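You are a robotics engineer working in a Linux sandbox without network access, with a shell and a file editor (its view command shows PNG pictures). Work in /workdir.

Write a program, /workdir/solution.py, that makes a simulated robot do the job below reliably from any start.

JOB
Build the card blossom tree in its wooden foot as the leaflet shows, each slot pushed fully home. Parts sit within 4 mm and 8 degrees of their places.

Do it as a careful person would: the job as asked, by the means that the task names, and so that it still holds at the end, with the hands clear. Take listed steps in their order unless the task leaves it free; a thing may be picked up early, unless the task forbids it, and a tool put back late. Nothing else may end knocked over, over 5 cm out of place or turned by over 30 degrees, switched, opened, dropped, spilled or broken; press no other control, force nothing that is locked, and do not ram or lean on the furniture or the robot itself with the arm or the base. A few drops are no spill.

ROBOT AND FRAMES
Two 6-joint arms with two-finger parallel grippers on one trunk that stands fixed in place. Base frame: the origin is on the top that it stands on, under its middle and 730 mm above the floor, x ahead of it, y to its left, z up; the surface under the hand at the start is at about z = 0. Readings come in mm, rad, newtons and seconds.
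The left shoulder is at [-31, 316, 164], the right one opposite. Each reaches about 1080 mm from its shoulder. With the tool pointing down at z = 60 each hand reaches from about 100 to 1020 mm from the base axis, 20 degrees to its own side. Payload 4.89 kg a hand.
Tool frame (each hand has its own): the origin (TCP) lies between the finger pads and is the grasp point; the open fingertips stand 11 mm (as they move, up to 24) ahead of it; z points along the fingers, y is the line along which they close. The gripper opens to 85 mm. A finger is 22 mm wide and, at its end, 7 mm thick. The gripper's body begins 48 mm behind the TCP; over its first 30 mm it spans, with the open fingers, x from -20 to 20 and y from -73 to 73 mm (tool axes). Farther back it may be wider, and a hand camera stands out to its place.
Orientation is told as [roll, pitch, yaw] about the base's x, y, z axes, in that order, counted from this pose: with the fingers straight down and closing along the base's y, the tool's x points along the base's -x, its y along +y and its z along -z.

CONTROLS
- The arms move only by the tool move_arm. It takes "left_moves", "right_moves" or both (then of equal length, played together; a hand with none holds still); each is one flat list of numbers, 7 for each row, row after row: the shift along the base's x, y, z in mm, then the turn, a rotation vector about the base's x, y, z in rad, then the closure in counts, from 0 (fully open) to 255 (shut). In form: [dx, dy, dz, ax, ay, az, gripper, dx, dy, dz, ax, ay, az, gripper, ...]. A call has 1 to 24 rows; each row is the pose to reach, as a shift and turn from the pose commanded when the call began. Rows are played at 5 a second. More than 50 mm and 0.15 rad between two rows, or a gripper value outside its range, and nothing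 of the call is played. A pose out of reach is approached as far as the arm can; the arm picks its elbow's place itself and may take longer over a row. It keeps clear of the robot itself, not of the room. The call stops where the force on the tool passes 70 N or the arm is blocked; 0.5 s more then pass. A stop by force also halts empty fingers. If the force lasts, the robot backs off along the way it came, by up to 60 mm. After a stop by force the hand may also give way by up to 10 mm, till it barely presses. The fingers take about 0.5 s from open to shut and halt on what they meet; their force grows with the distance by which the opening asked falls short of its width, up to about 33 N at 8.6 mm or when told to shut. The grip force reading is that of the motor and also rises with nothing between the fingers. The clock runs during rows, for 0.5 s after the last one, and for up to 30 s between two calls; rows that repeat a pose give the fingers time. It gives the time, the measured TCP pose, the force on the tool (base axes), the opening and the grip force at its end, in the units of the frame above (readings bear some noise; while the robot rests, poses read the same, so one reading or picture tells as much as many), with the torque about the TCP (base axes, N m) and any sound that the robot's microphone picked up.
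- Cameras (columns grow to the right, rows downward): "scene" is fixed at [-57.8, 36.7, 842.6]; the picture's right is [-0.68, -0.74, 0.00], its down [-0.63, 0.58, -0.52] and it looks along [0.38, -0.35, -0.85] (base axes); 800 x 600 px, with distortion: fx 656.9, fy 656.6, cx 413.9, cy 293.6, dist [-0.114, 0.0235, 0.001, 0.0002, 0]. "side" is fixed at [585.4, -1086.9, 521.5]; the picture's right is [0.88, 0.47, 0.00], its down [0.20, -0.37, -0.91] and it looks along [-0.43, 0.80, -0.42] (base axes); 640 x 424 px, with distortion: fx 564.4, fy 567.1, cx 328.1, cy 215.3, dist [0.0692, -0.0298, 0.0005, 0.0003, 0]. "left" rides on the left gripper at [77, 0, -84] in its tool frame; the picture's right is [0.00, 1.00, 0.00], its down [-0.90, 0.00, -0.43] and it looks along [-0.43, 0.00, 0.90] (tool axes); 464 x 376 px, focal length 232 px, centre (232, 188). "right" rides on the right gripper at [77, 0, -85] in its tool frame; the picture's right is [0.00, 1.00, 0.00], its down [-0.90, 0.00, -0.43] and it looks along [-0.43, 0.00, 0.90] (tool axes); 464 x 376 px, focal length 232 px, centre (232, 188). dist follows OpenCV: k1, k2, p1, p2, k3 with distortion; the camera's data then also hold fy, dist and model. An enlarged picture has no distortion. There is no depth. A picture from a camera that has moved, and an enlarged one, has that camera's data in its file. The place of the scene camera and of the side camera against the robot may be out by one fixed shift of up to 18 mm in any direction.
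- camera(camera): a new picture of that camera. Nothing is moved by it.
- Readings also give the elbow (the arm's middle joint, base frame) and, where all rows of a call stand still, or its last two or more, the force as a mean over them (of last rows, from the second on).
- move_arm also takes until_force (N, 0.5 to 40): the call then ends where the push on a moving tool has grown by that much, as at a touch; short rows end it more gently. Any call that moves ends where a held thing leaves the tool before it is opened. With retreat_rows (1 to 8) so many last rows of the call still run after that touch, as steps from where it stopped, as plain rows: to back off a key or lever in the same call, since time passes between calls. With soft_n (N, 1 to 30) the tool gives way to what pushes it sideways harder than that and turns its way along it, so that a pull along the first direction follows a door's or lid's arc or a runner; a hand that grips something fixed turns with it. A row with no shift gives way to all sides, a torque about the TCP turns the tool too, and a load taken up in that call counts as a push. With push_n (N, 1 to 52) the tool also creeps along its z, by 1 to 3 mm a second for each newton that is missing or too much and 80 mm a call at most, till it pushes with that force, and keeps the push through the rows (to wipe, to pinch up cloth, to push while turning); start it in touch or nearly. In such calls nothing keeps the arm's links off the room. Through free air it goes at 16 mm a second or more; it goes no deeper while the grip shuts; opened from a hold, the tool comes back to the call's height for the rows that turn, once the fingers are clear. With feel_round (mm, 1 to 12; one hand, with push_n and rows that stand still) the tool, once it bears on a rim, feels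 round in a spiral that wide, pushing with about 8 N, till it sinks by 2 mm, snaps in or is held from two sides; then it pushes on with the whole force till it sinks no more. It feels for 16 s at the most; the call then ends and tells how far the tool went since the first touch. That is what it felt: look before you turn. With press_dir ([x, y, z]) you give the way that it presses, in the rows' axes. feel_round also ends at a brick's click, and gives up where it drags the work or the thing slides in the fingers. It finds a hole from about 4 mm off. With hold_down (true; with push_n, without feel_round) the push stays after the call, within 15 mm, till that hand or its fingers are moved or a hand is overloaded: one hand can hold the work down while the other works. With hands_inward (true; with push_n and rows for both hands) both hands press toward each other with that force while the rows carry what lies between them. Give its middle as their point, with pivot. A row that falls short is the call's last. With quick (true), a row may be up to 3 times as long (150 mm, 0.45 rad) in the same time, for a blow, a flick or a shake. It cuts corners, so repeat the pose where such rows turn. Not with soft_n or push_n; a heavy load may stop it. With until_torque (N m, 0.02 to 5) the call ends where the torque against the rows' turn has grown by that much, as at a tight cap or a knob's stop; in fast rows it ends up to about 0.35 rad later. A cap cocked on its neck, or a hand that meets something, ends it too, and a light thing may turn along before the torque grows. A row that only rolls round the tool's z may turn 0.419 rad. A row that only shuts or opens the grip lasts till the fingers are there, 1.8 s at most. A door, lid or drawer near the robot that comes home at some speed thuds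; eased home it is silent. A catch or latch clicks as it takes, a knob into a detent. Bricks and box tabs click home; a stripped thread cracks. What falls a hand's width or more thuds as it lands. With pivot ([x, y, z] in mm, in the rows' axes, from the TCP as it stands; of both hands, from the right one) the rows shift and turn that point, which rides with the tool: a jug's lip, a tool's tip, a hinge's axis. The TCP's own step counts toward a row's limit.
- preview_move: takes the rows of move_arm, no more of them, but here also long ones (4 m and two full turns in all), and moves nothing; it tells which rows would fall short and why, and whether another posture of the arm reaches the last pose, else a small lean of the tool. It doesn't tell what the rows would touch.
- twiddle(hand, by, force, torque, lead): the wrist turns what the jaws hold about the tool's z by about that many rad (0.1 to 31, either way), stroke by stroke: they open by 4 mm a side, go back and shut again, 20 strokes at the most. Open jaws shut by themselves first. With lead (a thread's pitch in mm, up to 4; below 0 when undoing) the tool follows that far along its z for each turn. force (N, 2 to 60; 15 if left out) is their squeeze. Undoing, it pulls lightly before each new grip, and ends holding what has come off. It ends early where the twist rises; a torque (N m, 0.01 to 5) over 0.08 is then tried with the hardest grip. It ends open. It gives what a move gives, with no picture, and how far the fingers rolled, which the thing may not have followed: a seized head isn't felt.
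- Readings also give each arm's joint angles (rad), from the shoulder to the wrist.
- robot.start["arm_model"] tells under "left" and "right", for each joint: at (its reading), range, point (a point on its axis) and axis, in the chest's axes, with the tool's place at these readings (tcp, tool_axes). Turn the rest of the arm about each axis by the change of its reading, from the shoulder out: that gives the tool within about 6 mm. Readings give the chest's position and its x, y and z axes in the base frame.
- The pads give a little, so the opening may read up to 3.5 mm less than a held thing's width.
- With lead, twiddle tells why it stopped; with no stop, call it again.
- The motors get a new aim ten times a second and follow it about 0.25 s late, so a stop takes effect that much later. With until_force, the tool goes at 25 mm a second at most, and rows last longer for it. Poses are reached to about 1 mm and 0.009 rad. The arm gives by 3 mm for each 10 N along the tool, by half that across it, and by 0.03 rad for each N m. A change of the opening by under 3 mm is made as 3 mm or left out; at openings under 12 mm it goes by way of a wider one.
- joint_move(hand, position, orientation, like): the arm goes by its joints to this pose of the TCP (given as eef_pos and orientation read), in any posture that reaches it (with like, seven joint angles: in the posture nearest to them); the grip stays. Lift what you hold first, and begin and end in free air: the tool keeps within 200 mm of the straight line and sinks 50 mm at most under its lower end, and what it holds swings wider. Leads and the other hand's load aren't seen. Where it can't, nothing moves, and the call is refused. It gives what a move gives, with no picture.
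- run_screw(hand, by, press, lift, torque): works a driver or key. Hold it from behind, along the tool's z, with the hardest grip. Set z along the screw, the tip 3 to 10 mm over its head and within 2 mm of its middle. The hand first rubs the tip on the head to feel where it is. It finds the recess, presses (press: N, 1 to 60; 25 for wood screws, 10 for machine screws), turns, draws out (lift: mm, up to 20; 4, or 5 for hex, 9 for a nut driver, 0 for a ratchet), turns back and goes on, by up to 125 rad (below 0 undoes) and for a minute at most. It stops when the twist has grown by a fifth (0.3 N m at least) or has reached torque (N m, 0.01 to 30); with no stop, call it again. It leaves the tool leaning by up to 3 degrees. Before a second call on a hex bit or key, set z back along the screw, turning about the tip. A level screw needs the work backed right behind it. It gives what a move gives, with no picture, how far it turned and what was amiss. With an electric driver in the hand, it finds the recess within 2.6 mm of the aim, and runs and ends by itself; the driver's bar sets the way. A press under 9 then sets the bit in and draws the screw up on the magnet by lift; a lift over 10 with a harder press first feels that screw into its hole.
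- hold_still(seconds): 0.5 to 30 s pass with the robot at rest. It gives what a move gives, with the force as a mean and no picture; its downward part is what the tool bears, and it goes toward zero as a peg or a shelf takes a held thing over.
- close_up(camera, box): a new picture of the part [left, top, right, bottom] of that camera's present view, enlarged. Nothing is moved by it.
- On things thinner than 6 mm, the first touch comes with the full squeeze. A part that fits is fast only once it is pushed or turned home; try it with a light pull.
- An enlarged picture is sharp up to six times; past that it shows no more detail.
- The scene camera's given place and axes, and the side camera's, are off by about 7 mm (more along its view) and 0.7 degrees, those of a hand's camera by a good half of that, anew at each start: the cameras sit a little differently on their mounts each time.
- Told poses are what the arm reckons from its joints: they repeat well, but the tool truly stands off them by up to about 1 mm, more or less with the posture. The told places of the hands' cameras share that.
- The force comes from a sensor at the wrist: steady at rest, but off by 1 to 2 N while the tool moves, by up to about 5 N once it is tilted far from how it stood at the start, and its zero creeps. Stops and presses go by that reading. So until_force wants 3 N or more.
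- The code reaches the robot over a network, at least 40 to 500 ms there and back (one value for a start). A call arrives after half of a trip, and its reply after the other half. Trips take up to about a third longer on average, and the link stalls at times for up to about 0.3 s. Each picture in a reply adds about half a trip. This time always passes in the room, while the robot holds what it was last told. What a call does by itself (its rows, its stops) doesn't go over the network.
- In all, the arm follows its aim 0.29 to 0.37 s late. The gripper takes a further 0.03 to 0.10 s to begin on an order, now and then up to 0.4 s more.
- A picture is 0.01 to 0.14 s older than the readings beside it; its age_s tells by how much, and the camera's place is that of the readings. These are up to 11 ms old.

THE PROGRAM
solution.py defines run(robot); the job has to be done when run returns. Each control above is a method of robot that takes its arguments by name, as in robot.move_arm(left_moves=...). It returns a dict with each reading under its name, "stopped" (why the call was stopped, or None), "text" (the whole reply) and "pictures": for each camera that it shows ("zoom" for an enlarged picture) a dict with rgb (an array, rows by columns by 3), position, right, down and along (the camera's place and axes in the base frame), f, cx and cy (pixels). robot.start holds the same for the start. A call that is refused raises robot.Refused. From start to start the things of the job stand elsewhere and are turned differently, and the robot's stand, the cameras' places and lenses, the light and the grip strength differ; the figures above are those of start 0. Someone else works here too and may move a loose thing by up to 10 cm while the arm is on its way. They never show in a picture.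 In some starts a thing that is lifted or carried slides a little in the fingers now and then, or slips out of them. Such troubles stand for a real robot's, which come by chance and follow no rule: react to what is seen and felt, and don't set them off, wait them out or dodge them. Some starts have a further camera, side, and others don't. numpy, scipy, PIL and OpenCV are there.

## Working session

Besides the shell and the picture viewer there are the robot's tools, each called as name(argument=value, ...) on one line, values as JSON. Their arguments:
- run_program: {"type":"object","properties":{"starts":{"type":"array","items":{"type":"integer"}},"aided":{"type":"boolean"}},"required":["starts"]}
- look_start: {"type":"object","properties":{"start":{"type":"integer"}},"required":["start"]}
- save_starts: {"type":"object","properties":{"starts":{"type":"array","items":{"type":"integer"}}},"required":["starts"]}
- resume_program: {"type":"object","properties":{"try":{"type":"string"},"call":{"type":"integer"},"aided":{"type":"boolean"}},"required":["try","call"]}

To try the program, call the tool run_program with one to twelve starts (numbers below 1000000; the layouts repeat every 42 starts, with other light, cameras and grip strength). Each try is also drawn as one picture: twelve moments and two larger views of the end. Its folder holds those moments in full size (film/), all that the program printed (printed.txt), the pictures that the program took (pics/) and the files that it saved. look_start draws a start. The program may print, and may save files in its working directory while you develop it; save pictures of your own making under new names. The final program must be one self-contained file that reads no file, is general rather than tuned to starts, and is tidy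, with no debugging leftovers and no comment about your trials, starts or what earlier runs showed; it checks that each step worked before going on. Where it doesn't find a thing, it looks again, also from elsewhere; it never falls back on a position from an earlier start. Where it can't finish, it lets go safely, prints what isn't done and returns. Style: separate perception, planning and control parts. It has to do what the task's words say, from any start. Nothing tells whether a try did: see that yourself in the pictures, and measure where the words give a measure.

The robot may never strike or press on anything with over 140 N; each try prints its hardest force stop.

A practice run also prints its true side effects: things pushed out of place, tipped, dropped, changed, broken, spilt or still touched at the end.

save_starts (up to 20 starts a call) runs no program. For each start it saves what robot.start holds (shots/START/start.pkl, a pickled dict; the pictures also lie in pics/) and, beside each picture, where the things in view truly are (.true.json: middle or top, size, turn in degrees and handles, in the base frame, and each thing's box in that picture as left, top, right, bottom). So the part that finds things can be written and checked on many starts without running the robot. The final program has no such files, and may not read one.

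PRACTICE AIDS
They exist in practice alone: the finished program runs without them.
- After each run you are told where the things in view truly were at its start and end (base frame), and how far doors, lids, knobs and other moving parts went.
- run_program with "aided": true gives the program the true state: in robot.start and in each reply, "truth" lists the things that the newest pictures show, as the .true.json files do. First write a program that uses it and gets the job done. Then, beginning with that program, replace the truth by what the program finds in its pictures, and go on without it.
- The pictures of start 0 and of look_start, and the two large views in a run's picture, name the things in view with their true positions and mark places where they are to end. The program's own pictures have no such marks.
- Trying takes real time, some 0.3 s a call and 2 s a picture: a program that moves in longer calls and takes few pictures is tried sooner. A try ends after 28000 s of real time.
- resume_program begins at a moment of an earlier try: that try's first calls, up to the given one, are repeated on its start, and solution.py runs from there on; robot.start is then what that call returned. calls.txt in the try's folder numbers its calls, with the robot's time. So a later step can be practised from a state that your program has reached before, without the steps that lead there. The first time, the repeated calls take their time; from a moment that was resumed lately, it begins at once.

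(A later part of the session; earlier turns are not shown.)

```bash
cd /workdir; cat dev/src/65_job_plan.py
```

```text
# ======================================================================================
# Planning: which hand takes which part, and how
# ======================================================================================

WORK_OPENING, PINCH_OPENING = 17.0, 58.0
PINCH_HEIGHT = 19.5
OFF_TABLE = 5.0
STEEP, UPRIGHT = 0.8, 1.35
STROKE_RISE = 60.0
GOOD_ROOM = np.array([22.0, 6.5, 8.0])
TIGHT_ROOM = (4.0, 0.5, 0.5)
TOUCHING_ROOM = (0.0, -5.0, -30.0)
HOVER_ROOM = 18.0
SECURE_DEPTH = 32
LONGEST_DRAG = 42.0
WIDEST_TWIST = 0.35
DRAG_COST = 8.0
FAIR_COST = 34.0
WAITING_COST = 4.0
RETRIEVAL_BONUS = 40.0


@dataclass(frozen=True, eq=False)
class Grasp:
    """The tool's pose in the frame of a part, and how awkward that is."""
    tool: np.ndarray
    cost: float


@dataclass(frozen=True)
class Pick:
    """Takes a part out of its seat; rise is the height over the seat at which the hand hovers."""
    hand: str
    part: str
    grasp: Grasp
    rise: float


@dataclass(frozen=True)
class Place:
    """Puts the part in a hand into a seat, which is a pose in the frame of what it is to rest on."""
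    hand: str
    part: str
    on: str
    seat: np.ndarray
    rise: float


@dataclass(frozen=True)
class Drag(Pick):
    """Draws a thing over the table to a goal, by a part that sits in it."""
    goal: np.ndarray


@dataclass(frozen=True)
class Press(Pick):
    """Grips a part that sits badly and pushes it home."""


@dataclass(frozen=True)
class Pinch(Pick):
    """Takes a lying or leaning disc by its rim."""


@dataclass(frozen=True)
class TakeOver(Pick):
    """Takes a disc by its faces out of the other hand, which holds it up at a place."""
    place: np.ndarray


@dataclass(frozen=True)
class Topple:
    """Pushes a fallen disc over with shut fingers, from a tool pose along a way, so that it comes to lie at a goal."""
    hand: str
    part: str
    tool: np.ndarray
    way: np.ndarray
    goal: np.ndarray


@dataclass(frozen=True)
class Sweep(Topple):
    """Draws a fallen disc along, with the tool at a pose that sets the fingertips on it."""


def shallowness(shape, tool):
    """By how much a grasp falls short of the depth at which a part that slides down stays between the pads."""
    pad = itertools.product(np.linspace(-0.5, 0.5, 7) * FINGER_WIDTH, [0], np.linspace(-12, FINGERTIP, 10))
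    pad = apply(tool, list(pad))
    slid = pad[:, ::2] + np.outer(np.arange(SECURE_DEPTH), (0, 1))[:, None]
    return np.logical_or.accumulate((shape.outline_distance(slid) > 0).all(1)).sum()


def grasps_round(kind, spots):
    """Grasps that lean in a part's plane, the handiest first.

    A spot is (x, z, how far beside it the fingers pass, how far beyond it they reach, cost); its mirror image is one too.
    """
    grasps = []
    for x, z, aside, depth, cost in sorted(set(spots) | {(-x, z, -aside, *rest) for x, z, aside, *rest in spots}):
        for lean, roll in itertools.product(range(-60, 61, 15), (0, np.pi)):
            tool = pose((x, 0, z), (0, np.radians(lean), 0)) @ pose((aside, 0, FINGERTIP - depth), (0, 0, roll)) @ TOOL_DOWN
            grasps.append(Grasp(tool, cost + (lean / 20) ** 2 + 0.45 * shallowness(SHAPES[kind], tool)))
    return sorted(grasps, key=lambda grasp: grasp.cost)


def rim_grasps(height, leans):
    """Grasps across a disc, from so far before its face, that leave the part opposite its slot free."""
    return [Grasp(inverse(resting(0)) @ level_pose(0, 0, np.radians(twist + side)) @ pose(turn=(0, lean, 0))
                  @ pose(height * UP) @ TOOL_DOWN, abs(twist) / 10 + 2 * abs(lean))
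            for twist, side, lean in itertools.product(range(-50, 51, 10), (-90, 90), leans)]


BRANCH_SPOTS = [(55, 149, 0, 16, 6), (105, 109, 0, 16, 14)]
GRASPS = {"short": grasps_round("short", [(0, 110, 0, 19, 0), (0, 118, 0, 12, 0)] + BRANCH_SPOTS),
          "tall": grasps_round("tall", [(0, 185, 0, 19, 0), (0, 193, 0, 12, 0)] + BRANCH_SPOTS),
          "disc": grasps_round("disc", [(6.5, 4, 11, 11, 0), (0, 0, 0, -5, 0)])}
LYING_PINCHES = rim_grasps(PINCH_HEIGHT, [0])
LEANING_PINCHES = rim_grasps(PINCH_HEIGHT - 7, [0, 0.35, -0.35, 0.7, -0.7])


def cost_of(option):
    return option[0]


def passage(scenes, hand, joints, reached, touching=()):
    """Gaps (3, n) in all these scenes along a line of joint angles, as far as the arm can follow it."""
    smooth = np.r_[True, np.abs(np.diff(joints, axis=0)).max(1) < 0.3]
    joints = joints[np.logical_and.accumulate(reached & smooth)]
    gaps = np.full((3, len(joints)), FAR)
    for scene in scenes:
        if len(joints):
            gaps = np.minimum(gaps, scene.clearances(hand, joints, touching, alone=True))
        roomy = np.logical_and.accumulate((gaps.T >= scene.least_room).all(1))
        joints, gaps = joints[roomy], gaps[:, roomy]
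    return gaps


def tightness(gaps):
    return 6 * (np.maximum(1 - gaps.min(1) / GOOD_ROOM, 0) ** 2).sum()


def blindness(scene, tool, root):
    """The cost of a pose from which the fingers hide much of a thing."""
    thing = scene.things[root]
    points, gripper = apply(thing.pose, thing.shape.edges.points), placed_spheres(tool[None], hand_spheres(10.0))[0]
    seen = in_view(tool, points) & ~spheres_hide(gripper, (tool @ CAMERA_MOUNT)[:3, 3], points)
    return 60 * max(0.55 - seen.mean(), 0)


def crosses_short_card(thing):
    return thing.kind == "tall" and thing.on == "foot"


def freeing_rise(thing):
    """The lift that takes a seated part well clear of its seat."""
    return 150.0 if crosses_short_card(thing) else 45.0


@functools.lru_cache(maxsize=None)
def plausible_grasps(scene, hand, name):
    """The grasps with which a hand can stand at a seated part, and can see the seat from above."""
    thing = scene.things[name]
    grasps = GRASPS[thing.kind]
    tools = thing.pose @ np.array([grasp.tool for grasp in grasps])
    joints, good = postures(scene, hand, tools)
    good &= in_view(tools, thing.pose[:3, 3] - freeing_rise(thing) * UP)
    if good.any():
        gaps = scene.with_arm(hand, opening=WORK_OPENING).clearances(hand, joints[good], alone=True)
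        good[good] = (np.transpose(gaps) >= scene.least_room).all(1)
    return set(itertools.compress(grasps, good))


@functools.lru_cache(maxsize=None)
def access(scene, hand, name, grasp):
    """Cost of taking a seated part out, or of putting it in, and the height to hover over its seat."""
    thing = scene.things[name]
    first = round(freeing_rise(thing) / 15)
    rises = np.maximum(15.0 * np.arange(first + 7), OFF_TABLE * thing.fallen)
    tools = shifted(thing.pose @ grasp.tool, np.outer(rises, UP))
    scenes = scene.with_arm(hand, opening=WORK_OPENING), scene.taken(hand, name, inverse(grasp.tool))
    supports = (thing.on, "short") if crosses_short_card(thing) else (thing.on,)
    gaps = passage(scenes, hand, *postures(scene, hand, tools), supports)
    if gaps.shape[1] <= first:
        return np.inf, None
    room = np.minimum(gaps[1:, first:].min(0), HOVER_ROOM)
    hover = first + np.argmax(room > room.max() - 2)
    unseen = blindness(scene, tools[hover], thing.on) if thing.kind in CARDS else 0.0
    return tightness(gaps[:, :hover + 1]) + unseen, rises[hover]


def best_transfer(source, target, hand, name, limit=np.inf):
    """Cost and grasp for taking a part from its seat in one scene to its seat in another."""
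    best = None
    if source.arms[hand].part or source.things[name].on in HANDS:
        return np.inf, None
    for grasp in GRASPS[source.things[name].kind]:
        if grasp.cost >= limit:
            break
        if not all(grasp in plausible_grasps(scene, hand, name) for scene in (source, target)):
            continue
        cost = grasp.cost + access(source, hand, name, grasp)[0]
        if cost < limit:
            cost += access(target, hand, name, grasp)[0]
        if cost < limit:
            limit, best = cost, grasp
    return (limit if best else np.inf), best


@functools.lru_cache(maxsize=None)
def rim_pinches(scene, hand, name):
    """The ways in which a hand can get a fallen disc by its rim, the best first: each a hold and the steps to it."""
    thing, options = scene.things[name], []
    if thing.on == hand:
        return [(scene.arms[hand].hold, [])]
    for grasp in () if held_parts(scene) else LYING_PINCHES if thing.lying else LEANING_PINCHES:
        tools = shifted(thing.pose @ grasp.tool, np.outer((OFF_TABLE * thing.lying, 20, 35, 50, 65), UP))
        gaps = passage([scene.with_arm(hand, opening=PINCH_OPENING)], hand, *postures(scene, hand, tools))
        if gaps.shape[1] == len(tools):
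            options.append((grasp.cost + tightness(gaps), inverse(grasp.tool), [Pinch(hand, name, grasp, 50.0)]))
    return [option[1:] for option in sorted(options, key=cost_of)]


def open_spots(scene):
    """Places (x, y) in front of the robot, those first that lie farthest from all things."""
    spheres = np.array(list(itertools.product(range(200, 500, 70), range(-550, 60, 75), [0.0], [150.0])))
    return spheres[np.argsort(-scene.thing_gaps(spheres, held_parts(scene))), :2]


def meeting_place(scene, taker, grasp):
    """A pose at which the other hand can hold its disc upright for this one to take; or None."""
    giver, scene = OTHER[taker], scene.with_arm(taker, joints=REST, opening=WORK_OPENING)
    hold = scene.arms[giver].hold
    fingers = (placed_spheres(tool[None], hand_spheres(scene.arms[hand].opening))
               for hand, tool in ((taker, grasp.tool), (giver, inverse(hold))))
    if sphere_gaps(*fingers).min() < 4:
        return None
    places = np.array([level_pose(*spot, yaw, height) for height in (300, 420) for spot in open_spots(scene)
                       for yaw in np.arange(8) * np.pi / 4])
    places = places[postures(scene, taker, places @ grasp.tool)[1]]
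    for tool in roomy_poses(scene, giver, places @ inverse(hold)):
        meeting = scene.with_arm(giver, joints=inverse_kinematics(giver, tool)[0][0])
        joints, good = postures(scene, taker, shifted(tool @ hold @ grasp.tool, np.outer((0, 30, 60, 90), UP)))
        if good.all() and (np.transpose(meeting.clearances(taker, joints)) > (TRAVEL_ROOM, 3.0, 0.0)).all():
            return tool @ hold
    return None


def retrieve(source, target, hand, name):
    """Cost and steps for a fallen disc: the other hand lifts it by its rim and holds it up for this one."""
    giver, thing = OTHER[hand], target.things[name]
    pinches = rim_pinches(source, giver, name)
    grasps = [grasp for grasp in GRASPS["disc"] if pinches and grasp in plausible_grasps(target, hand, name)]
    for grasp, (hold, steps) in itertools.product(grasps, pinches):
        cost, rise = access(target, hand, name, grasp)
        lifted = source.taken(giver, name, hold).with_arm(giver, opening=2 * DISC_RADIUS)
        place = meeting_place(lifted, hand, grasp) if np.isfinite(cost) else None
        if place is not None:
            handing_on = [TakeOver(hand, name, grasp, 60.0, place), Place(hand, name, thing.on, thing.seat, rise)]
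            return grasp.cost + cost - RETRIEVAL_BONUS, steps + handing_on
    return np.inf, []


def carry(source, target, hand, name, limit=np.inf):
    """Cost and steps for one part, from where it is in one scene to its seat in another."""
    thing = source.things[name]
    if (thing.fallen and thing.tilt < UPRIGHT) or (thing.on in HANDS and source.arms[thing.on].opening > DISC_RADIUS):
        return retrieve(source, target, hand, name)
    if source.arms[hand].part == name:
        cost, grasp, steps = None, Grasp(inverse(source.arms[hand].hold), 0.0), []
    else:
        bonus = RETRIEVAL_BONUS * thing.fallen
        cost, grasp = best_transfer(source, target, hand, name, limit + bonus)
        if grasp is None:
            return np.inf, []
        cost, steps = cost - bonus, [Pick(hand, name, grasp, access(source, hand, name, grasp)[1])]
    placing, rise = access(target, hand, name, grasp)
    return (cost if steps else placing), steps + [Place(hand, name, target.things[name].on, target.things[name].seat, rise)]


def cheapest_carry(source, targets, hands, name, limit=np.inf):
    best = (np.inf, [])
    for hand, target in itertools.product(hands, targets):
        option = carry(source, target, hand, name, min(limit, best[0]))
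        if option[0] < best[0]:
            best = option
    return best


def quarter_in_foot(scene, card):
    return round(wrap(yaw_of(scene.things[card].pose) - yaw_of(scene.things["foot"].pose)) / (np.pi / 2))


def dragged(scene, name, goal):
    return scene if goal is None else scene.moved(name, goal)


def after(scene, steps):
    """The scene once these steps are done."""
    for step in steps:
        if isinstance(step, Place):
            scene = scene.seated(step.part, step.on, step.seat)
        elif isinstance(step, Drag):
            scene = scene.moved(scene.root(step.part), step.goal)
    return scene


def plan_drag(scene, name, goal, hands=HANDS):
    """Cost and steps for drawing a thing on the table to a goal, if it has one."""
    if goal is None:
        return 0.0, []
    way = goal[:3, 3] - scene.things[name].pose[:3, 3]
    parts = [part for part, thing in scene.things.items() if thing.on == name]
    if not parts:
        return np.inf, []
    handle = "tall" if "tall" in parts else max(parts, key=lambda part: scene.things[part].pose[:3, 3] @ way)
    moved = scene.moved(name, goal)
    cost, grasp, hand = min((best_transfer(scene, moved, hand, handle, 12.0) + (hand,) for hand in hands), key=cost_of)
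    if grasp is None:
        return np.inf, []
    return DRAG_COST + cost / 2, [Drag(hand, handle, grasp, access(scene, hand, handle, grasp)[1], goal)]


def plan_cards(scene, quarter, goal, limit):
    """Cost and steps for the cards that are not in the foot yet, and for drawing the foot to its goal.

    quarter tells the short card's slot.
    """
    if scene.things["tall"].on == "foot":
        return plan_drag(scene, "foot", goal)
    started = scene.things["short"].on == "foot"
    halves = [scene] if started else [scene.seated("short", "foot", foot_seat(quarter + turn)) for turn in (0, 2)]
    half = dragged(halves[0], "foot", goal)
    trees = [half.seated("tall", "foot", foot_seat(quarter + turn)) for turn in (1, 3)]

    def short_card(source, targets, hands, room):
        cost, steps = (0.0, []) if started else cheapest_carry(source, targets, hands, "short", room)
        more, drag = plan_drag(after(source, steps), "foot", goal, hands) if cost < room else (0.0, [])
        return cost + more, steps + drag

    cost, tall = cheapest_carry(half, trees, HANDS, "tall", limit)
    more, short = short_card(scene, halves, HANDS, limit - cost)
    best = (cost + more, short + tall)
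    if started or held_parts(scene):
        return best
    # The short card in the foot can bar the way back to the stand: then both are taken out first.
    no_short, no_tall = scene.without("short"), scene.without("tall")
    halves = [half.without("tall") for half in halves]
    for hand, tall_first in itertools.product(HANDS, (False, True)):
        room = min(limit, best[0]) - WAITING_COST
        cost, tall = cheapest_carry(scene if tall_first else no_short, trees, [hand], "tall", room)
        more, short = short_card(no_tall if tall_first else scene, halves, [OTHER[hand]], room - cost)
        if cost + more < room:
            picks = tall[:1] + short[:1] if tall_first else short[:1] + tall[:1]
            best = (cost + more + WAITING_COST, picks + short[1:] + tall[1:])
    return best


def open_tips(scene):
    """The tips without a disc, in the leaflet's order."""
    return [tip for tip in TIPS
            if not any(thing.on == tip.card and gap(thing.seat, tip.seat())[0] < 1 for thing in scene.things.values())]


def on_tip(scene, name, tip):
    """The two scenes with a disc on a tip."""
    return [scene.seated(name, tip.card, tip.seat() @ level_pose(0, 0, turn)) for turn in (0, np.pi)]


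def plan_disc(scene, tip):
    """Cost and steps for one tip, if a disc is left for it. Each hand favours the discs on its own side."""
    discs = [name for name, thing in scene.things.items() if thing.colour == tip.colour and thing.on not in CARDS]
    best = (np.inf if discs else 0.0, [])
    discs = [name for name in discs if name in held_parts(scene)] or discs
    for hand, handicap in zip(HANDS, (0.0, 1.5)):
        for name in sorted(discs, key=lambda name: scene.things[name].pose[1, 3] * MIRROR[hand][1]):
            cost, steps = cheapest_carry(scene, on_tip(scene, name, tip), [hand], name, best[0] - handicap - 0.5)
            if cost + handicap < best[0]:
                best = (cost + handicap, steps)
    return best


def plan_discs(scene, limit=np.inf):
    """Cost and steps for the open tips. A tip that the others bar is served first among its colour."""
    tips = open_tips(scene)
    for _ in range(4):
        cost, steps = 0.0, []
        for tip in tips:
            more, disc_steps = plan_disc(after(scene, steps), tip)
            cost, steps = cost + more, steps + disc_steps
            if cost >= limit:
                break
        else:
            return cost, steps
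        first = [other.colour for other in tips].index(tip.colour)
        if np.isfinite(cost) or tips[first] == tip:
            break
        tips.insert(first, tips.pop(tips.index(tip)))
    return np.inf, []


def free_goals(scene, name, distances, directions, twists=(0,)):
    """Poses close to its home to which a thing can be drawn over the table without meeting another."""
    group = scene.group(name)
    outline, _ = sample_outline(SHAPES[name].footprint[:, :2], 12.0)
    spheres = [np.c_[outline, np.tile((20.0, 2.0), (len(outline), 1))]]
    spheres += [placed_spheres((inverse(scene.things[name].pose) @ scene.things[part].pose)[None],
                               scene.things[part].shape.spheres())[0] for part in group if part != name]
    robot = np.concatenate([MAST_SPHERES] + [pedestal_spheres(hand) for hand in HANDS])
    for distance, direction, twist in itertools.product(distances, directions, twists):
        goal = scene.things[name].seat @ level_pose(distance * np.cos(direction), distance * np.sin(direction), twist)
        passed = placed_spheres(np.array([blend(scene.things[name].pose, goal, 0.5), goal]), np.concatenate(spheres))
        if min(scene.thing_gaps(passed, group).min(), sphere_gaps(passed, robot).min()) > 6:
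            yield goal


def free_rack(scene, rack):
    """Steps after which each disc of a rack can be taken."""
    def open_to_a_hand(then):
        return all(any(np.isfinite(best_transfer(then, then, hand, disc)[0]) for hand in HANDS)
                   for disc in then.group(rack) if disc != rack)

    if not held_parts(scene) and not open_to_a_hand(scene):
        for goal in free_goals(scene, rack, [LONGEST_DRAG], (np.pi / 2, -np.pi / 2)):
            cost, steps = plan_drag(scene, rack, goal)
            if np.isfinite(cost) and open_to_a_hand(after(scene, steps)):
                return steps
    return []


def with_cards_in(scene, quarter):
    """The scene as it will be once both cards are in the foot."""
    for turn, card in enumerate(CARDS):
        if scene.things[card].on != "foot":
            scene = scene.seated(card, "foot", foot_seat(quarter + turn))
    return scene


def roomy_foot_goals(scene, quarter):
    """Some goals for the foot, the first of which leave the hands most ways to reach the tree's tips."""
    def ways(goal):
        tree = with_cards_in(scene.moved("foot", goal), quarter)
        tips = [tip for tip in open_tips(tree) if tip.colour == "pink"] or open_tips(tree)
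        trials = [tree.with_thing("trial", Thing("disc", np.eye(4))).seated("trial", tip.card, tip.seat()) for tip in tips]
        return min((sum(len(plausible_grasps(trial, hand, "trial")) for hand in HANDS) for trial in trials), default=1)

    def distance_from_arm(goal):
        return np.linalg.norm(goal[:3, 3] - ARM_BASE)

    goals = free_goals(scene, "foot", (LONGEST_DRAG / 2, LONGEST_DRAG), np.arange(16) * np.pi / 8,
                       (0, WIDEST_TWIST, -WIDEST_TWIST))
    rated = [(ways(goal), goal) for goal in sorted(goals, key=distance_from_arm, reverse=True)[:36]]
    return [goal for count, goal in sorted(rated, key=cost_of, reverse=True) if count][:12]


def plan_trunk(scene):
    """The steps that put the cards in, with the foot where its tips can be reached; or None."""
    quarters = [quarter_in_foot(scene, "short")] if scene.things["short"].on == "foot" else [0, 1]
    best_cost, best_steps, trees = 1000.0, None, []

    def foot_goals():
        yield None
        for number, goal in enumerate(roomy_foot_goals(scene, quarters[0]) if best_cost > FAIR_COST else ()):
            if best_cost > FAIR_COST + 2 * (number + 1):
                yield goal

    for goal in foot_goals():
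        for quarter in quarters:
            disc_cost = plan_discs(with_cards_in(dragged(scene, "foot", goal), quarter), best_cost)[0]
            if disc_cost < best_cost:
                trees.append((disc_cost, quarter, goal))
                cost, steps = plan_cards(scene, quarter, goal, best_cost - disc_cost)
                if disc_cost + cost < best_cost:
                    best_cost, best_steps = disc_cost + cost, steps
    if best_cost < FAIR_COST + 2 * DRAG_COST:
        return best_steps
    for stand_goal in free_goals(scene, "stand", [LONGEST_DRAG], np.arange(8) * np.pi / 4):
        drag_cost, drag = plan_drag(scene, "stand", stand_goal)
        for disc_cost, quarter, goal in sorted(trees, key=cost_of)[:6]:
            spent = drag_cost + disc_cost
            if spent < best_cost:
                cost, steps = plan_cards(after(scene, drag), quarter, goal, best_cost - spent)
                if spent + cost < best_cost:
                    best_cost, best_steps = spent + cost, drag + steps
    return best_steps


def plan_job(scene):
    """The steps that finish the tree, or None. Things that stand too tight are drawn aside a little."""
    for cached in (access, plausible_grasps, rim_pinches, lowest_heading):
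        cached.cache_clear()
    if any(card not in scene.things for card in CARDS):
        return None
    steps = []
    for rack in RACKS:
        steps += free_rack(after(scene, steps), rack)
    trunk = plan_trunk(after(scene, steps))
    if trunk is None:
        return None
    cost, discs = plan_discs(after(scene, steps + trunk))
    return steps + trunk + discs if np.isfinite(cost) else None


def plan_put_back(scene, hand, origin):
    """The step that returns the part in a hand to the seat that it came from, if there is a way."""
    name = scene.arms[hand].part
    seats = [origin.seat @ level_pose(0, 0, turn) for turn in (0, np.pi) if origin.on]
    return cheapest_carry(scene, [scene.seated(name, origin.on, seat) for seat in seats], [hand], name)[1]


def retrievable(scene, name):
    """Whether a fallen disc can be brought to a tip that takes its colour."""
    return any(cheapest_carry(scene, on_tip(scene, name, tip), HANDS, name)[1]
               for tip in open_tips(scene) if tip.colour == scene.things[name].colour)


def touches_at(point, asides):
    """Hands and tool poses with which shut fingers reach down to a point, or so far beside it; the most upright first."""
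    leans, yaws = (0, 0.35, -0.35, 0.6, -0.6, 0.85, -0.85), np.arange(24) * np.pi / 12
    return [(hand, level_pose(*point[:2], yaw, point[2]) @ pose((np.sign(lean) * aside, 0, 0), (0, lean, 0))
             @ pose((-np.sign(lean) * FINGER_WIDTH / 2, 0, FINGERTIP)) @ TOOL_DOWN)
            for aside, lean, yaw, hand in itertools.product(asides, leans, yaws, HANDS)]


def able_to_follow(scene, touches, shifts):
    """Those touches from which the shut fingers are free to make these shifts."""
    for hand, tool in touches:
        shut = scene.with_arm(hand, opening=0.0)
        if passage([shut], hand, *postures(scene, hand, shifted(tool, shifts))).shape[1] == len(shifts):
            yield hand, tool


def room_for_disc(scene, name, centres):
    """The gaps around a disc that is drawn through these places; no block bars one that starts on top of a block."""
    skip = [name, *BLOCKS] if scene.floor(centres[0]) else [name]
    return scene.thing_gaps(np.c_[centres, np.full(len(centres), DISC_RADIUS)], skip)


def plan_topple(scene, name):
    """The step that lays a standing or steeply leaning disc flat, if there is a way."""
    thing, rises = scene.things[name], np.outer(np.linspace(0, STROKE_RISE, 4), UP)
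    centre, overhang = thing.pose[:3, 3], DISC_RADIUS * np.cos(thing.tilt)
    upper_faces = [face for face in (thing.pose[:3, 1], -thing.pose[:3, 1]) if face[2] > -0.25]
    falls = [(outward, scene.laid_flat(centre + (overhang + DISC_RADIUS) * outward))
             for outward in unit(upper_faces * np.array([1, 1, 0]))]
    for outward, goal in sorted(falls, key=lambda fall: -room_for_disc(scene, name, [fall[1][:3, 3]])[0]):
        way = (2 * overhang + 50) * outward
        behind_top = centre + (resting(thing.tilt)[2, 3] - 9) * UP - (overhang + 22) * outward
        touches = able_to_follow(scene, touches_at(behind_top, [0]), rises)
        for hand, tool in able_to_follow(scene.without(name), touches, np.r_[np.linspace(0 * way, way, 6), way + rises]):
            return [Topple(hand, name, tool, way, goal)]
    return []


def plan_sweep(scene, name):
    """The step that draws a lying or slightly leaning disc to where it can be retrieved, or else into the open."""
    thing, others = scene.things[name], scene.without(name)
    flat = thing.pose if thing.lying else scene.laid_flat(thing.pose[:3, 3])
    raised = (thing.pose[2, 3] - flat[2, 3] + 14 * np.tan(thing.tilt)) * UP
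    touches = touches_at(flat[:3, 3] + (CARD_THICKNESS / 2 + OFF_TABLE) * UP, (0, 12))
    touches = list(able_to_follow(others, touches, np.array([0 * raised, raised])))
    most_room, steps = room_for_disc(scene, name, [flat[:3, 3]])[0] + 10, []
    for distance, direction in itertools.product((35, 60, 110, 170, 240) if touches else (), np.arange(32) * np.pi / 16):
        way = distance * np.array([np.cos(direction), np.sin(direction), 0])
        line = np.linspace(0 * way, way, distance // 10 + 1)
        gaps, floors = room_for_disc(scene, name, flat[:3, 3] + line), scene.floor(flat[:3, 3] + line)
        goal = shifted(flat, way + (floors[-1] - floors[0]) * UP)
        room = room_for_disc(scene, name, [goal[:3, 3]])[0]
        if gaps.min() < min(gaps[0], 3) - 1 or room < 8 or np.diff(floors).max() > 0:
            continue
        will_do = retrievable(scene.moved(name, goal), name)
        if will_do or room > most_room:
            shifts = np.r_[line, way + np.outer(np.linspace(0, STROKE_RISE, 4), UP) + raised]
            for hand, tool in itertools.islice(able_to_follow(others, touches, shifts), 1):
                most_room, steps = room, [Sweep(hand, name, shifted(tool, raised), way, goal)]
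                if will_do:
                    return steps
    return steps


def plan_stroke(scene, name):
    """The step that brings a fallen disc nearer to being retrieved, if there is a way."""
    return plan_topple(scene, name) if scene.things[name].tilt > STEEP else plan_sweep(scene, name)


def plan_press(scene, name):
    """The step that pushes a part home, if there is a way."""
    return [Press(pick.hand, name, pick.grasp, pick.rise) for pick in cheapest_carry(scene, [scene], HANDS, name)[1][:1]]


def mating_pose(scene, step):
    """Where to set a part down. The tall card meets both the foot and the short card, which has some play in it."""
    seat = scene.things[step.on].pose @ step.seat
    if (step.part, step.on) != ("tall", "foot"):
        return seat
    crossing = (0, 0, CROSSING_HEIGHT)
    return shifted(seat, (apply(scene.things["short"].pose, crossing) - apply(seat, crossing)) * (0.5, 0.5, 0))


def free_spots(scene, hand):
    """Tool poses that hold a hand's part just over a free spot of the table, the roomiest first."""
    arm = scene.arms[hand]
    upright = pose(-scene.things[arm.part].shape.outline[:, 1].min() * UP)
    standing = FACE_UP if arm.opening > DISC_RADIUS else upright
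    places = [level_pose(*spot, yaw, 30) @ standing for spot in open_spots(scene) for yaw in np.arange(6) * np.pi / 3]
    return [tool for tool in roomy_poses(scene, hand, places @ inverse(arm.hold))
            if len(roomy_poses(scene, hand, shifted(tool, np.outer((STROKE_RISE, 2 * STROKE_RISE), UP)))) == 2]


def lookout(scene, hand, hover):
    """The highest pose straight over a hovering hand's that leaves it as much room, and a free way there."""
    tools = shifted(hover, np.outer(np.arange(0, 121, 10), UP))
    joints, reached = inverse_kinematics(hand, tools)
    bars = bar_gaps(scene.arms[hand], joints)
    gaps = passage([replace(scene, least_room=TOUCHING_ROOM)], hand, joints, reached & (bars >= bars[0]))
    first = gaps[:, :1]
    passable = np.logical_and.accumulate(((gaps >= np.minimum(first, GOOD_ROOM[:, None]) - 1) | (first < 0)).all(0))
    enough = passable & (gaps >= np.minimum(first, HOVER_ROOM) - 1).all(0)
    return tools[np.flatnonzero(enough).max(initial=0)]
```

```bash
cd /workdir; cat dev/src/80_job.py
```

```text
# ======================================================================================
# Control: the job
# ======================================================================================

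MOST_SETBACKS = 36
MOST_DETOURS = 6
MOST_MISSES = 6
MOST_STROKES = 6
MOST_PULLS = 8
DRAG_LIFT, PINCH_LIFT = 2.0, 1.0
NUDGES = [(0, 0, 0), (0, 0, 0), (0, 1.5, 0), (0, -1.5, 0), (1.5, 0, 0), (-1.5, 0, 0)]
LIGHT_PUSH, SWEEP_PUSH, FIRM_PUSH = 3.5, 5.0, 10.0
BLOCK_WEIGHT = 2.3
ENGAGED, NEARLY_HOME, PAST_HOME = 7.0, 2.5, -3.2


class Changed(Trouble):
    """Things are no longer as the plan has them."""


class Vanished(Trouble):
    """A thing is nowhere near its place."""


class Missed(Trouble):
    """A part was not where the hand went for it."""

    def __init__(self, part):
        super().__init__(f"the hand missed {part}")
        self.part = part


class Stuck(Exception):
    """The job cannot be finished."""


def push_for(thing):
    """How hard a part may be pushed into its slot; a firm push on a branch would rock the tree."""
    return LIGHT_PUSH if thing.kind == "disc" else FIRM_PUSH


def between_fingers(hold):
    """A part's pose in the tool frame, once the fingers have pressed it flat between them."""
    normal = np.sign(hold[1, 1]) * np.array([0.0, 1.0, 0.0])
    result = pose(turn=np.cross(hold[:3, 1], normal)) @ hold
    result[:3, 3] = hold[:3, 3] * (1, 0, 1)
    return result


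class Job:
    """Carries out the plan step by step, and plans anew whenever a step turns out otherwise."""

    def __init__(self, robot):
        self.arms = Arms(robot)
        self.sight = Sight(robot)
        self.table = Scene(unpacked_kit(), {hand: ArmState(self.arms.joints(hand)) for hand in HANDS}, known=False)
        self.planned = self.table
        self.first_pictures = []
        self.origins = {}
        self.faults = []
        self.misses, self.strokes = collections.Counter(), collections.Counter()

    @property
    def scene(self):
        """The table as last seen, with the arms as they stand now."""
        scene = self.table
        for hand in HANDS:
            opening = max(self.arms.width(hand), CARD_THICKNESS)
            scene = scene.with_arm(hand, joints=self.arms.joints(hand), opening=opening)
        return scene

    # Getting about

    def travel(self, hand, joints):
        """Takes an arm along a free path, round postures that the robot rules out. Tells whether it got there."""
        for _ in range(MOST_DETOURS):
            route = find_route(self.scene, hand, joints)
            if route is None:
                break
            for leg in route_legs(self.scene, hand, route):
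                ruled_out = self.arms.out_of_reach(hand, leg)
                if ruled_out:
                    self.table = self.table.barring(hand, *inverse_kinematics(hand, ruled_out[:2])[0])
                    break
                self.arms.follow(hand, leg)
            else:
                return True
        return False

    def go_to(self, hand, tool):
        joints, reached = inverse_kinematics(hand, tool)
        if not (reached[0] and self.travel(hand, joints[0])):
            self.table = self.table.barring(hand, joints[0])
            raise Trouble(f"no free path for the {hand} arm")

    def rise(self, hand):
        self.arms.go_to_height(hand, lookout(self.scene, hand, self.arms.tool(hand))[2, 3], 10.0)

    def resting(self, hand):
        return joint_distance(self.arms.joints(hand), np.r_[REST[:5], self.arms.joints(hand)[5]]) < 60

    def rest(self, hand):
        """Takes an arm back out of the way; the other one goes first if it bars the path."""
        def withdrawn(arm):
            roll = np.clip(self.arms.joints(arm)[5], -1.5, 1.5)
            return self.resting(arm) or self.travel(arm, np.r_[REST[:5], roll])

        if not (withdrawn(hand) or (withdrawn(OTHER[hand]) and withdrawn(hand))):
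            raise Trouble(f"no free path back for the {hand} arm")

    def visit(self, hand, tools):
        """Brings a hand to a stop at each of these poses to which there is a free path."""
        for tool in tools:
            if self.travel(hand, inverse_kinematics(hand, tool)[0][0]):
                self.arms.pause()
                yield tool

    # Looking

    def overviews(self):
        """Takes wide and closer pictures from high above, round after round, and gives all that there are after each."""
        wide, close = [], []
        for views in SURVEY_ROUNDS:
            self.rest("right")
            for _ in self.visit("left", roomy_poses(self.scene, "left", [viewing_tool(*view) for view in views])):
                wide.append(self.sight.picture(self.scene, "left"))
                close.append(self.sight.picture(self.scene, "left", UPPER_MIDDLE))
            if wide:
                yield wide, close

    def survey(self):
        """Finds all things, from further places if one does not show. Returns the pictures.

        At first they are taken strictly in turn, since the short rack looks like a part of the long one.
        """
        missing = ["rack5", "rack4", "stand", "foot", "leaflet"]
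        for wide, close in self.overviews():
            for root in list(missing):
                found = self.sight.find_anywhere(self.scene, root, wide)
                if found:
                    self.table = found
                    missing.remove(root)
                elif not self.table.known:
                    break
            if not missing:
                self.table = replace(self.table, known=True)
                return wide + close
        raise Vanished(f"not found: {', '.join(missing)}")

    def examine(self, part, spot):
        """Takes a close look at a spot of the table from two sides. Tells whether the fallen disc is there."""
        for hand in HANDS:
            self.rest(OTHER[hand])
            views = self.visit(hand, views_of_fallen(self.scene.seated(part, None, spot), hand, part))
            pictures = [self.sight.picture_of(self.scene.seated(part, None, spot), hand, [part])
                        for _ in itertools.islice(views, 2)]
            found = self.sight.fallen_pose(self.scene.seated(part, None, spot), part, pictures) if pictures else None
            if found is not None:
                self.table = self.table.seated(part, None, found)
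                return True
        return False

    def seek(self, part):
        """Searches for a disc that has fallen: where it was taken from, and then all over the table."""
        if self.examine(part, self.table.things[part].pose):
            return
        for wide, close in self.overviews():
            spots = self.sight.fallen_discs(self.scene, part, close + wide, self.first_pictures)
            if any(self.examine(part, spot) for spot in spots):
                return

    def calibrate(self, hand, pictures):
        self.rest(OTHER[hand])
        things = self.table.things
        middle = 0.65 * things["foot"].pose[:3, 3] + 0.35 * things["rack5"].pose[:3, 3] + 30 * UP
        views = views_around(self.scene, hand, middle, ((240, 300, 380, 450), (380, 450, 300)), 0.3)
        pictures = pictures + [self.sight.picture(self.scene, hand) for _ in self.visit(hand, views)]
        if len(pictures) < 2:
            raise Stuck(f"no room to calibrate the {hand} camera")
        self.table = self.sight.calibrate(self.scene, hand, pictures)

    def check_plan(self):
        for root in ROOTS:
            distance, angle = gap(self.table.things[root].pose, self.planned.things[root].pose)
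            if distance > 5 or angle > 0.05:
                raise Changed(f"the {root} has moved")

    def look(self, hand, name):
        """Finds a thing, and all that stands with it, exactly."""
        root = self.table.root(name)
        self.arms.pause()
        fit = self.sight.look(self.scene, hand, root)
        if fit.score(self.table.group(root)) < SURE_SCORE:
            self.table = self.sight.glance(self.scene, hand)
            fit = self.sight.look(self.scene, hand, root)
        if fit.score(self.table.group(root)) < LEAST_SCORE:
            raise Vanished(f"the {root} is not where it was") if root in ROOTS else Missed(root)
        self.table = replace(self.table, things=fit.things)
        return fit

    def measure_hold(self, hand, root):
        """Finds with the other hand's camera how a part sits in the fingers: where it is, or else held up to it."""
        viewer, part = OTHER[hand], self.table.arms[hand].part
        elsewhere = self.visit(hand, itertools.islice(showing_poses(self.scene, hand, root), 3))
        for _ in itertools.chain([self.arms.tool(hand)], elsewhere):
            found = None
            for _ in self.visit(viewer, views_of_load(self.scene, viewer, root)[:4]):
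                found = self.sight.held_pose(self.scene, viewer, part, root)
                if found is not None:
                    self.table = self.table.with_arm(hand, hold=inverse(self.arms.tool(hand)) @ found)
                    break
            self.rest(viewer)
            if found is not None:
                return

    def inspect(self):
        """Looks at the tree from its sides, and notes the parts that do not show in their seats."""
        self.rest("right")
        group = self.table.group("foot")
        views = views_around(self.scene, "left", self.table.things["foot"].pose[:3, 3] + 120 * UP, [(300, 400, 520)], 0.8)
        pictures = [self.sight.picture_of(self.scene, "left", group) for _ in self.visit("left", views[:4])]
        if not pictures:
            raise Stuck("no room to inspect the tree")
        self.faults = self.sight.badly_seated(self.scene, pictures)

    # Steps

    def approach(self, hand, name, aim, rise, point):
        """Lines a hand up over a pose near a thing, and tells how well that shows.

        aim gives that pose from the table as last seen.
        """
        self.rest(OTHER[hand])
        hover = shifted(aim(), rise * UP)
        close_by = gap(self.arms.tool(hand), hover)[0] < 40
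        self.go_to(hand, hover if close_by else lookout(self.scene, hand, hover))
        self.arms.pause()
        self.table = self.sight.glance(self.scene, hand)
        self.check_plan()
        if self.arms.go_to_height(hand, aim()[2, 3] + rise, 12.0, 8.0):
            raise Bumped(f"the {hand} hand met something")
        support = self.look(hand, name).support[name]
        self.check_plan()
        self.arms.align(hand, shifted(aim(), rise * UP), point)
        self.arms.tare(hand)
        return support

    def take_hold(self, step):
        """Shuts the fingers on a part's faces. One that has slipped back into its seat has to show there plainly."""
        def aim():
            return self.table.loosened(step.part) @ step.grasp.tool

        self.arms.open(step.hand, WORK_OPENING)
        support = self.approach(step.hand, step.part, aim, step.rise, (0, 0, FINGERTIP))
        if support < GOOD_SCORE and step.part in self.origins and not self.misses[step.part]:
            raise Missed(step.part)
        met_something = self.arms.go_to_height(step.hand, aim()[2, 3], 4.0, 5.0)
        if met_something or not self.arms.grip(step.hand):
            self.let_go(step.hand, aim()[2, 3] + step.rise)
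            raise Missed(step.part)

    def let_go(self, hand, height):
        self.arms.release(hand)
        self.arms.go_to_height(hand, height, 9.0)

    def pick(self, step):
        self.take_hold(step)
        self.lift(step, between_fingers(inverse(self.arms.tool(step.hand)) @ self.table.things[step.part].pose))

    def lift(self, step, hold):
        """Lifts a gripped part. If its block comes along, both are set down again."""
        hand, origin = step.hand, self.table.things[step.part]
        self.origins[step.part], self.misses[step.part] = origin, 0
        self.table = self.table.taken(hand, step.part, hold)
        self.arms.shift(hand, step.rise * UP, 7.0)
        if self.arms.load(hand) > BLOCK_WEIGHT / 2:
            self.arms.pause()
        if self.arms.load(hand) > BLOCK_WEIGHT:
            hover = self.arms.height(hand)
            self.arms.shift(hand, -step.rise * UP, 3.0, FIRM_PUSH)
            self.table = self.table.seated(step.part, origin.on, origin.seat)
            self.let_go(hand, hover)
            raise Changed(f"{step.part} is jammed in its slot")
        self.rise(hand)

    def pinch(self, step):
        """Lifts a fallen disc by its rim. Around one that lies flat, the fingertips are first set down."""
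        def aim():
            return self.table.things[step.part].pose @ step.grasp.tool

        hand = step.hand
        self.arms.open(hand, PINCH_OPENING)
        self.approach(hand, step.part, aim, step.rise, (0, 0, FINGERTIP))
        if not self.arms.go_to_height(hand, aim()[2, 3] + 6, 4.0, 5.0):
            self.arms.go_to_height(hand, aim()[2, 3] - 8 * self.table.things[step.part].lying, 1.0, LIGHT_PUSH)
        set_down = abs(self.arms.height(hand) - aim()[2, 3]) < 5
        self.arms.shift(hand, PINCH_LIFT * UP, 2.0)
        if not (set_down and self.arms.grip(hand, 2 * DISC_RADIUS)):
            self.arms.open(hand, PINCH_OPENING)
            raise Missed(step.part)
        self.lift(step, inverse(self.arms.tool(hand)) @ self.table.things[step.part].pose)

    def reach_down(self, hand, tool):
        """Lowers shut fingers to a pose."""
        self.rest(OTHER[hand])
        self.arms.open(hand, 0.0)
        self.go_to(hand, shifted(tool, STROKE_RISE * UP))
        if self.arms.shift(hand, -STROKE_RISE * UP, 6.0, 6.0):
            raise Bumped(f"the {hand} hand met something")

    def end_stroke(self, step):
        """Lifts the fingers, and finds the disc that they have moved."""
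        self.arms.shift(step.hand, STROKE_RISE * UP, 9.0)
        self.arms.release(step.hand)
        if not self.examine(step.part, step.goal):
            raise Missed(step.part)

    def topple(self, step):
        self.reach_down(step.hand, step.tool)
        self.arms.shift(step.hand, step.way, 4.0, FIRM_PUSH)
        self.end_stroke(step)

    def sweep(self, step):
        """Reaches in from where the disc is to end, presses on it and draws it back along that way."""
        hand = step.hand
        self.reach_down(hand, shifted(step.tool, step.way))
        if self.arms.shift(hand, -step.way, 5.0, 6.0):
            raise Bumped(f"the {hand} hand met something")
        floor = self.table.floor(self.table.things[step.part].pose[:3, 3])
        self.arms.go_to_height(hand, floor + PINCH_HEIGHT - 8, 1.0, LIGHT_PUSH)
        self.arms.shift(hand, step.way, 3.0, push_n=SWEEP_PUSH, press_dir=[0, 0, -1])
        self.end_stroke(step)

    def take_over(self, step):
        hand, giver = step.hand, OTHER[step.hand]
        self.rest(hand)
        self.arms.open(hand, WORK_OPENING)
        self.go_to(giver, step.place @ inverse(self.table.arms[giver].hold))
        self.go_to(hand, shifted(step.place @ step.grasp.tool, step.rise * UP))
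        self.arms.pause()
        aim = self.scene.pose_of(step.part) @ step.grasp.tool
        self.arms.align(hand, shifted(aim, step.rise * UP), (0, 0, FINGERTIP))
        if self.arms.go_to_height(hand, aim[2, 3], 4.0, 5.0) or not self.arms.grip(hand):
            self.let_go(hand, aim[2, 3] + step.rise)
            raise Missed(step.part)
        hold = inverse(self.arms.tool(hand)) @ self.scene.pose_of(step.part)
        self.table = self.table.with_arm(giver, part=None, hold=None).taken(hand, step.part, between_fingers(hold))
        self.arms.release(giver)
        self.arms.shift(hand, step.rise * UP, 7.0)

    def place(self, step):
        hand, hold, thing = step.hand, self.table.arms[step.hand].hold, self.table.things[step.part]

        def aim():
            nudge = pose(NUDGES[self.misses[step.part] % len(NUDGES)])
            return mating_pose(self.table, step) @ nudge @ inverse(hold)

        self.approach(hand, step.on, aim, step.rise, apply(hold, (0, 0, thing.shape.outline[:, 1].min())))
        home, highest = aim()[2, 3], lookout(self.scene, hand, self.arms.tool(hand))[2, 3]
        self.arms.push_down(hand, home, push_for(thing))
        short_by = self.arms.height(hand) - home
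        if not PAST_HOME < short_by <= ENGAGED:
            self.arms.go_to_height(hand, min(home + step.rise + np.clip(short_by, 0, 30), highest), 7.0)
            self.misses[step.part] += 1
            self.look(hand, step.on)
            self.measure_hold(hand, self.table.root(step.on))
            raise Changed(f"{step.part} did not go into its slot")
        self.table = self.table.seated(step.part, step.on, step.seat)
        self.let_go(hand, home + step.rise)
        if self.look(hand, step.part).support[step.part] < LEAST_SCORE or short_by > NEARLY_HOME:
            self.inspect()
            if self.faults:
                raise Changed(f"{self.faults[0]} does not sit well")

    def press(self, step):
        self.misses[step.part] += 1
        self.take_hold(step)
        height = self.arms.height(step.hand)
        self.arms.shift(step.hand, -ENGAGED * UP, 1.45, push_for(self.table.things[step.part]))
        self.let_go(step.hand, height + step.rise)
        self.inspect()

    def drag(self, step):
        hand, root = step.hand, self.table.root(step.part)
        self.take_hold(step)
        hover = self.arms.height(hand) + step.rise
        self.arms.shift(hand, DRAG_LIFT * UP, 2.0)
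        hold = inverse(self.arms.tool(hand)) @ self.table.things[root].pose
        for _ in range(MOST_PULLS):
            change = step.goal @ inverse(self.table.things[root].pose)
            self.arms.slide(hand, change @ self.arms.tool(hand), 3.0, FIRM_PUSH)
            moved = self.arms.tool(hand) @ hold
            self.table = self.table.moved(root, level_pose(*moved[:2, 3], yaw_of(moved)))
            distance, angle = gap(self.table.things[root].pose, step.goal)
            if distance < 1.5 and angle < 0.02:
                break
        self.let_go(hand, hover)
        self.look(hand, root)

    def lay_down(self, hand):
        """Sets the part in a hand down on a free spot of the table. Tells whether there was one."""
        part = self.table.arms[hand].part
        for tool in self.visit(hand, free_spots(self.scene, hand)):
            self.arms.shift(hand, -STROKE_RISE * UP, 3.0, FIRM_PUSH)
            self.table = self.table.seated(part, None, self.scene.pose_of(part))
            self.let_go(hand, tool[2, 3] + STROKE_RISE)
            return True
        return False

    def perform(self, step):
        actions = {Pick: self.pick, Place: self.place, Drag: self.drag, Press: self.press,
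                   Topple: self.topple, Sweep: self.sweep, Pinch: self.pinch, TakeOver: self.take_over}
        actions[type(step)](step)
        self.planned = after(self.planned, [step])
        self.check_plan()

    # The whole

    def get_ready(self):
        """Finds the things and calibrates the cameras, as far as that is still to be done."""
        if not self.table.known:
            self.first_pictures = self.survey()
        for hand in HANDS:
            if hand not in self.sight.calibrated:
                self.calibrate(hand, self.first_pictures if hand == "left" else [])

    def next_steps(self):
        """The steps to take now; none once the tree is finished and inspected."""
        self.planned = self.scene
        tight = replace(self.planned, least_room=TIGHT_ROOM)
        for name in self.faults:
            steps = plan_press(tight, name) if name in tight.things and self.misses[name] < MOST_MISSES - 1 else []
            if steps:
                return steps
        for name, thing in tight.things.items():
            if thing.fallen and not held_parts(tight) and not retrievable(self.planned, name):
                self.strokes[name] += 1
                steps = self.strokes[name] <= MOST_STROKES and (plan_stroke(self.planned, name) or plan_stroke(tight, name))
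                if steps:
                    return steps
                if not retrievable(tight, name):
                    self.table = self.table.without(name)
                    return self.next_steps()
        hopeless = [part for part in held_parts(tight) if self.misses[part] >= MOST_MISSES]
        for scene in () if hopeless else (self.planned, tight):
            steps = plan_job(scene)
            if steps is not None:
                return steps
        for part in hopeless or held_parts(tight):
            self.misses[part] = 0
            steps = plan_put_back(tight, tight.things[part].on, self.origins[part])
            if steps:
                return steps
        if any(arm.barred for arm in tight.arms.values()):
            self.table = self.table.with_arm("left", barred=()).with_arm("right", barred=())
            return self.next_steps()
        for part in held_parts(tight):
            if part not in CARDS and self.lay_down(tight.things[part].on):
                self.seek(part)
                raise Changed(f"{part} had to be set down for a new grip")
        raise Stuck("there is no way to go on")

    def back_off(self, hand, trouble):
        """Lifts a hand clear. Later plans avoid a posture in which it was stopped or could not see."""
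        if isinstance(trouble, (Blocked, Vanished)):
            self.table = self.table.barring(hand, self.arms.joints(hand))
        with contextlib.suppress(Blocked):
            self.rise(hand)
        if self.arms.holding[hand] and isinstance(trouble, Bumped):
            self.misses[self.table.arms[hand].part] += 1
            self.measure_hold(hand, "foot")

    def recover(self, trouble):
        """Brings the hands clear and the picture of the table up to date."""
        for hand in HANDS:
            part = self.table.arms[hand].part
            if part is None:
                self.arms.release(hand)
            elif not self.arms.holding[hand]:
                self.table = self.table.seated(part, self.origins[part].on, self.origins[part].seat)
            if not isinstance(trouble, Changed) and not self.resting(hand):
                self.back_off(hand, trouble)
        if isinstance(trouble, (Vanished, Bumped)) and self.table.known:
            with contextlib.suppress(Vanished):
                self.survey()
        if isinstance(trouble, Missed):
            self.reckon_with_miss(trouble.part)

    def reckon_with_miss(self, part):
        """A disc that was carried and is not in its place is sought; a part that cannot be had is given up."""
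        self.misses[part] += 1
        thing = self.table.things[part]
        if thing.on in HANDS:
            return
        if self.misses[part] >= MOST_MISSES:
            self.table = self.table.without(part)
        elif part in self.origins and thing.kind == "disc":
            self.seek(part)

    def build(self):
        """Works until the tree is finished and has been inspected."""
        for hand in HANDS:
            self.arms.shift(hand, 150 * UP, 30.0)
            self.arms.open(hand, WORK_OPENING)
        trouble, inspected = None, False
        for _ in range(MOST_SETBACKS):
            try:
                if trouble:
                    self.recover(trouble)
                trouble = None
                self.get_ready()
                steps = self.next_steps()
                if inspected and not steps:
                    return
                for step in steps:
                    self.perform(step)
                inspected = not steps
                if inspected:
                    self.inspect()
            except Trouble as setback:
                print(f"Setback: {setback}.")
                trouble = setback
        raise Stuck("there were too many setbacks")

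    def empty(self, hand):
        """Gets rid of the part in a hand: back where it came from, or else on the table."""
        self.planned = self.scene
        with contextlib.suppress(Trouble):
            for step in plan_put_back(self.planned, hand, self.origins[self.table.arms[hand].part]):
                self.perform(step)
        if self.arms.holding[hand]:
            self.lay_down(hand)

    def wind_up(self):
        """Leaves the hands empty and clear of the table."""
        for hand in HANDS:
            with contextlib.suppress(Trouble, Stuck):
                if self.arms.holding[hand] and self.table.arms[hand].part:
                    self.empty(hand)
                self.arms.release(hand)
                self.rest(hand)

    def shortcomings(self):
        things = self.table.things
        return ([f"the {card} card is not in the foot" for card in CARDS if card not in things or things[card].on != "foot"]
                + [f"a tip of the {tip.card} card lacks its {tip.colour} disc" for tip in open_tips(self.table)]
                + [f"{name} does not show in its seat" for name in self.faults])


def run(robot):
    job = Job(robot)
    try:
        job.build()
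    except (Stuck, Trouble) as reason:
        print(f"Stopping: {reason}.")
    job.wind_up()
    shortcomings = job.shortcomings()
    print("Not done: " + "; ".join(shortcomings) + "." if shortcomings else "The tree is built.")
```

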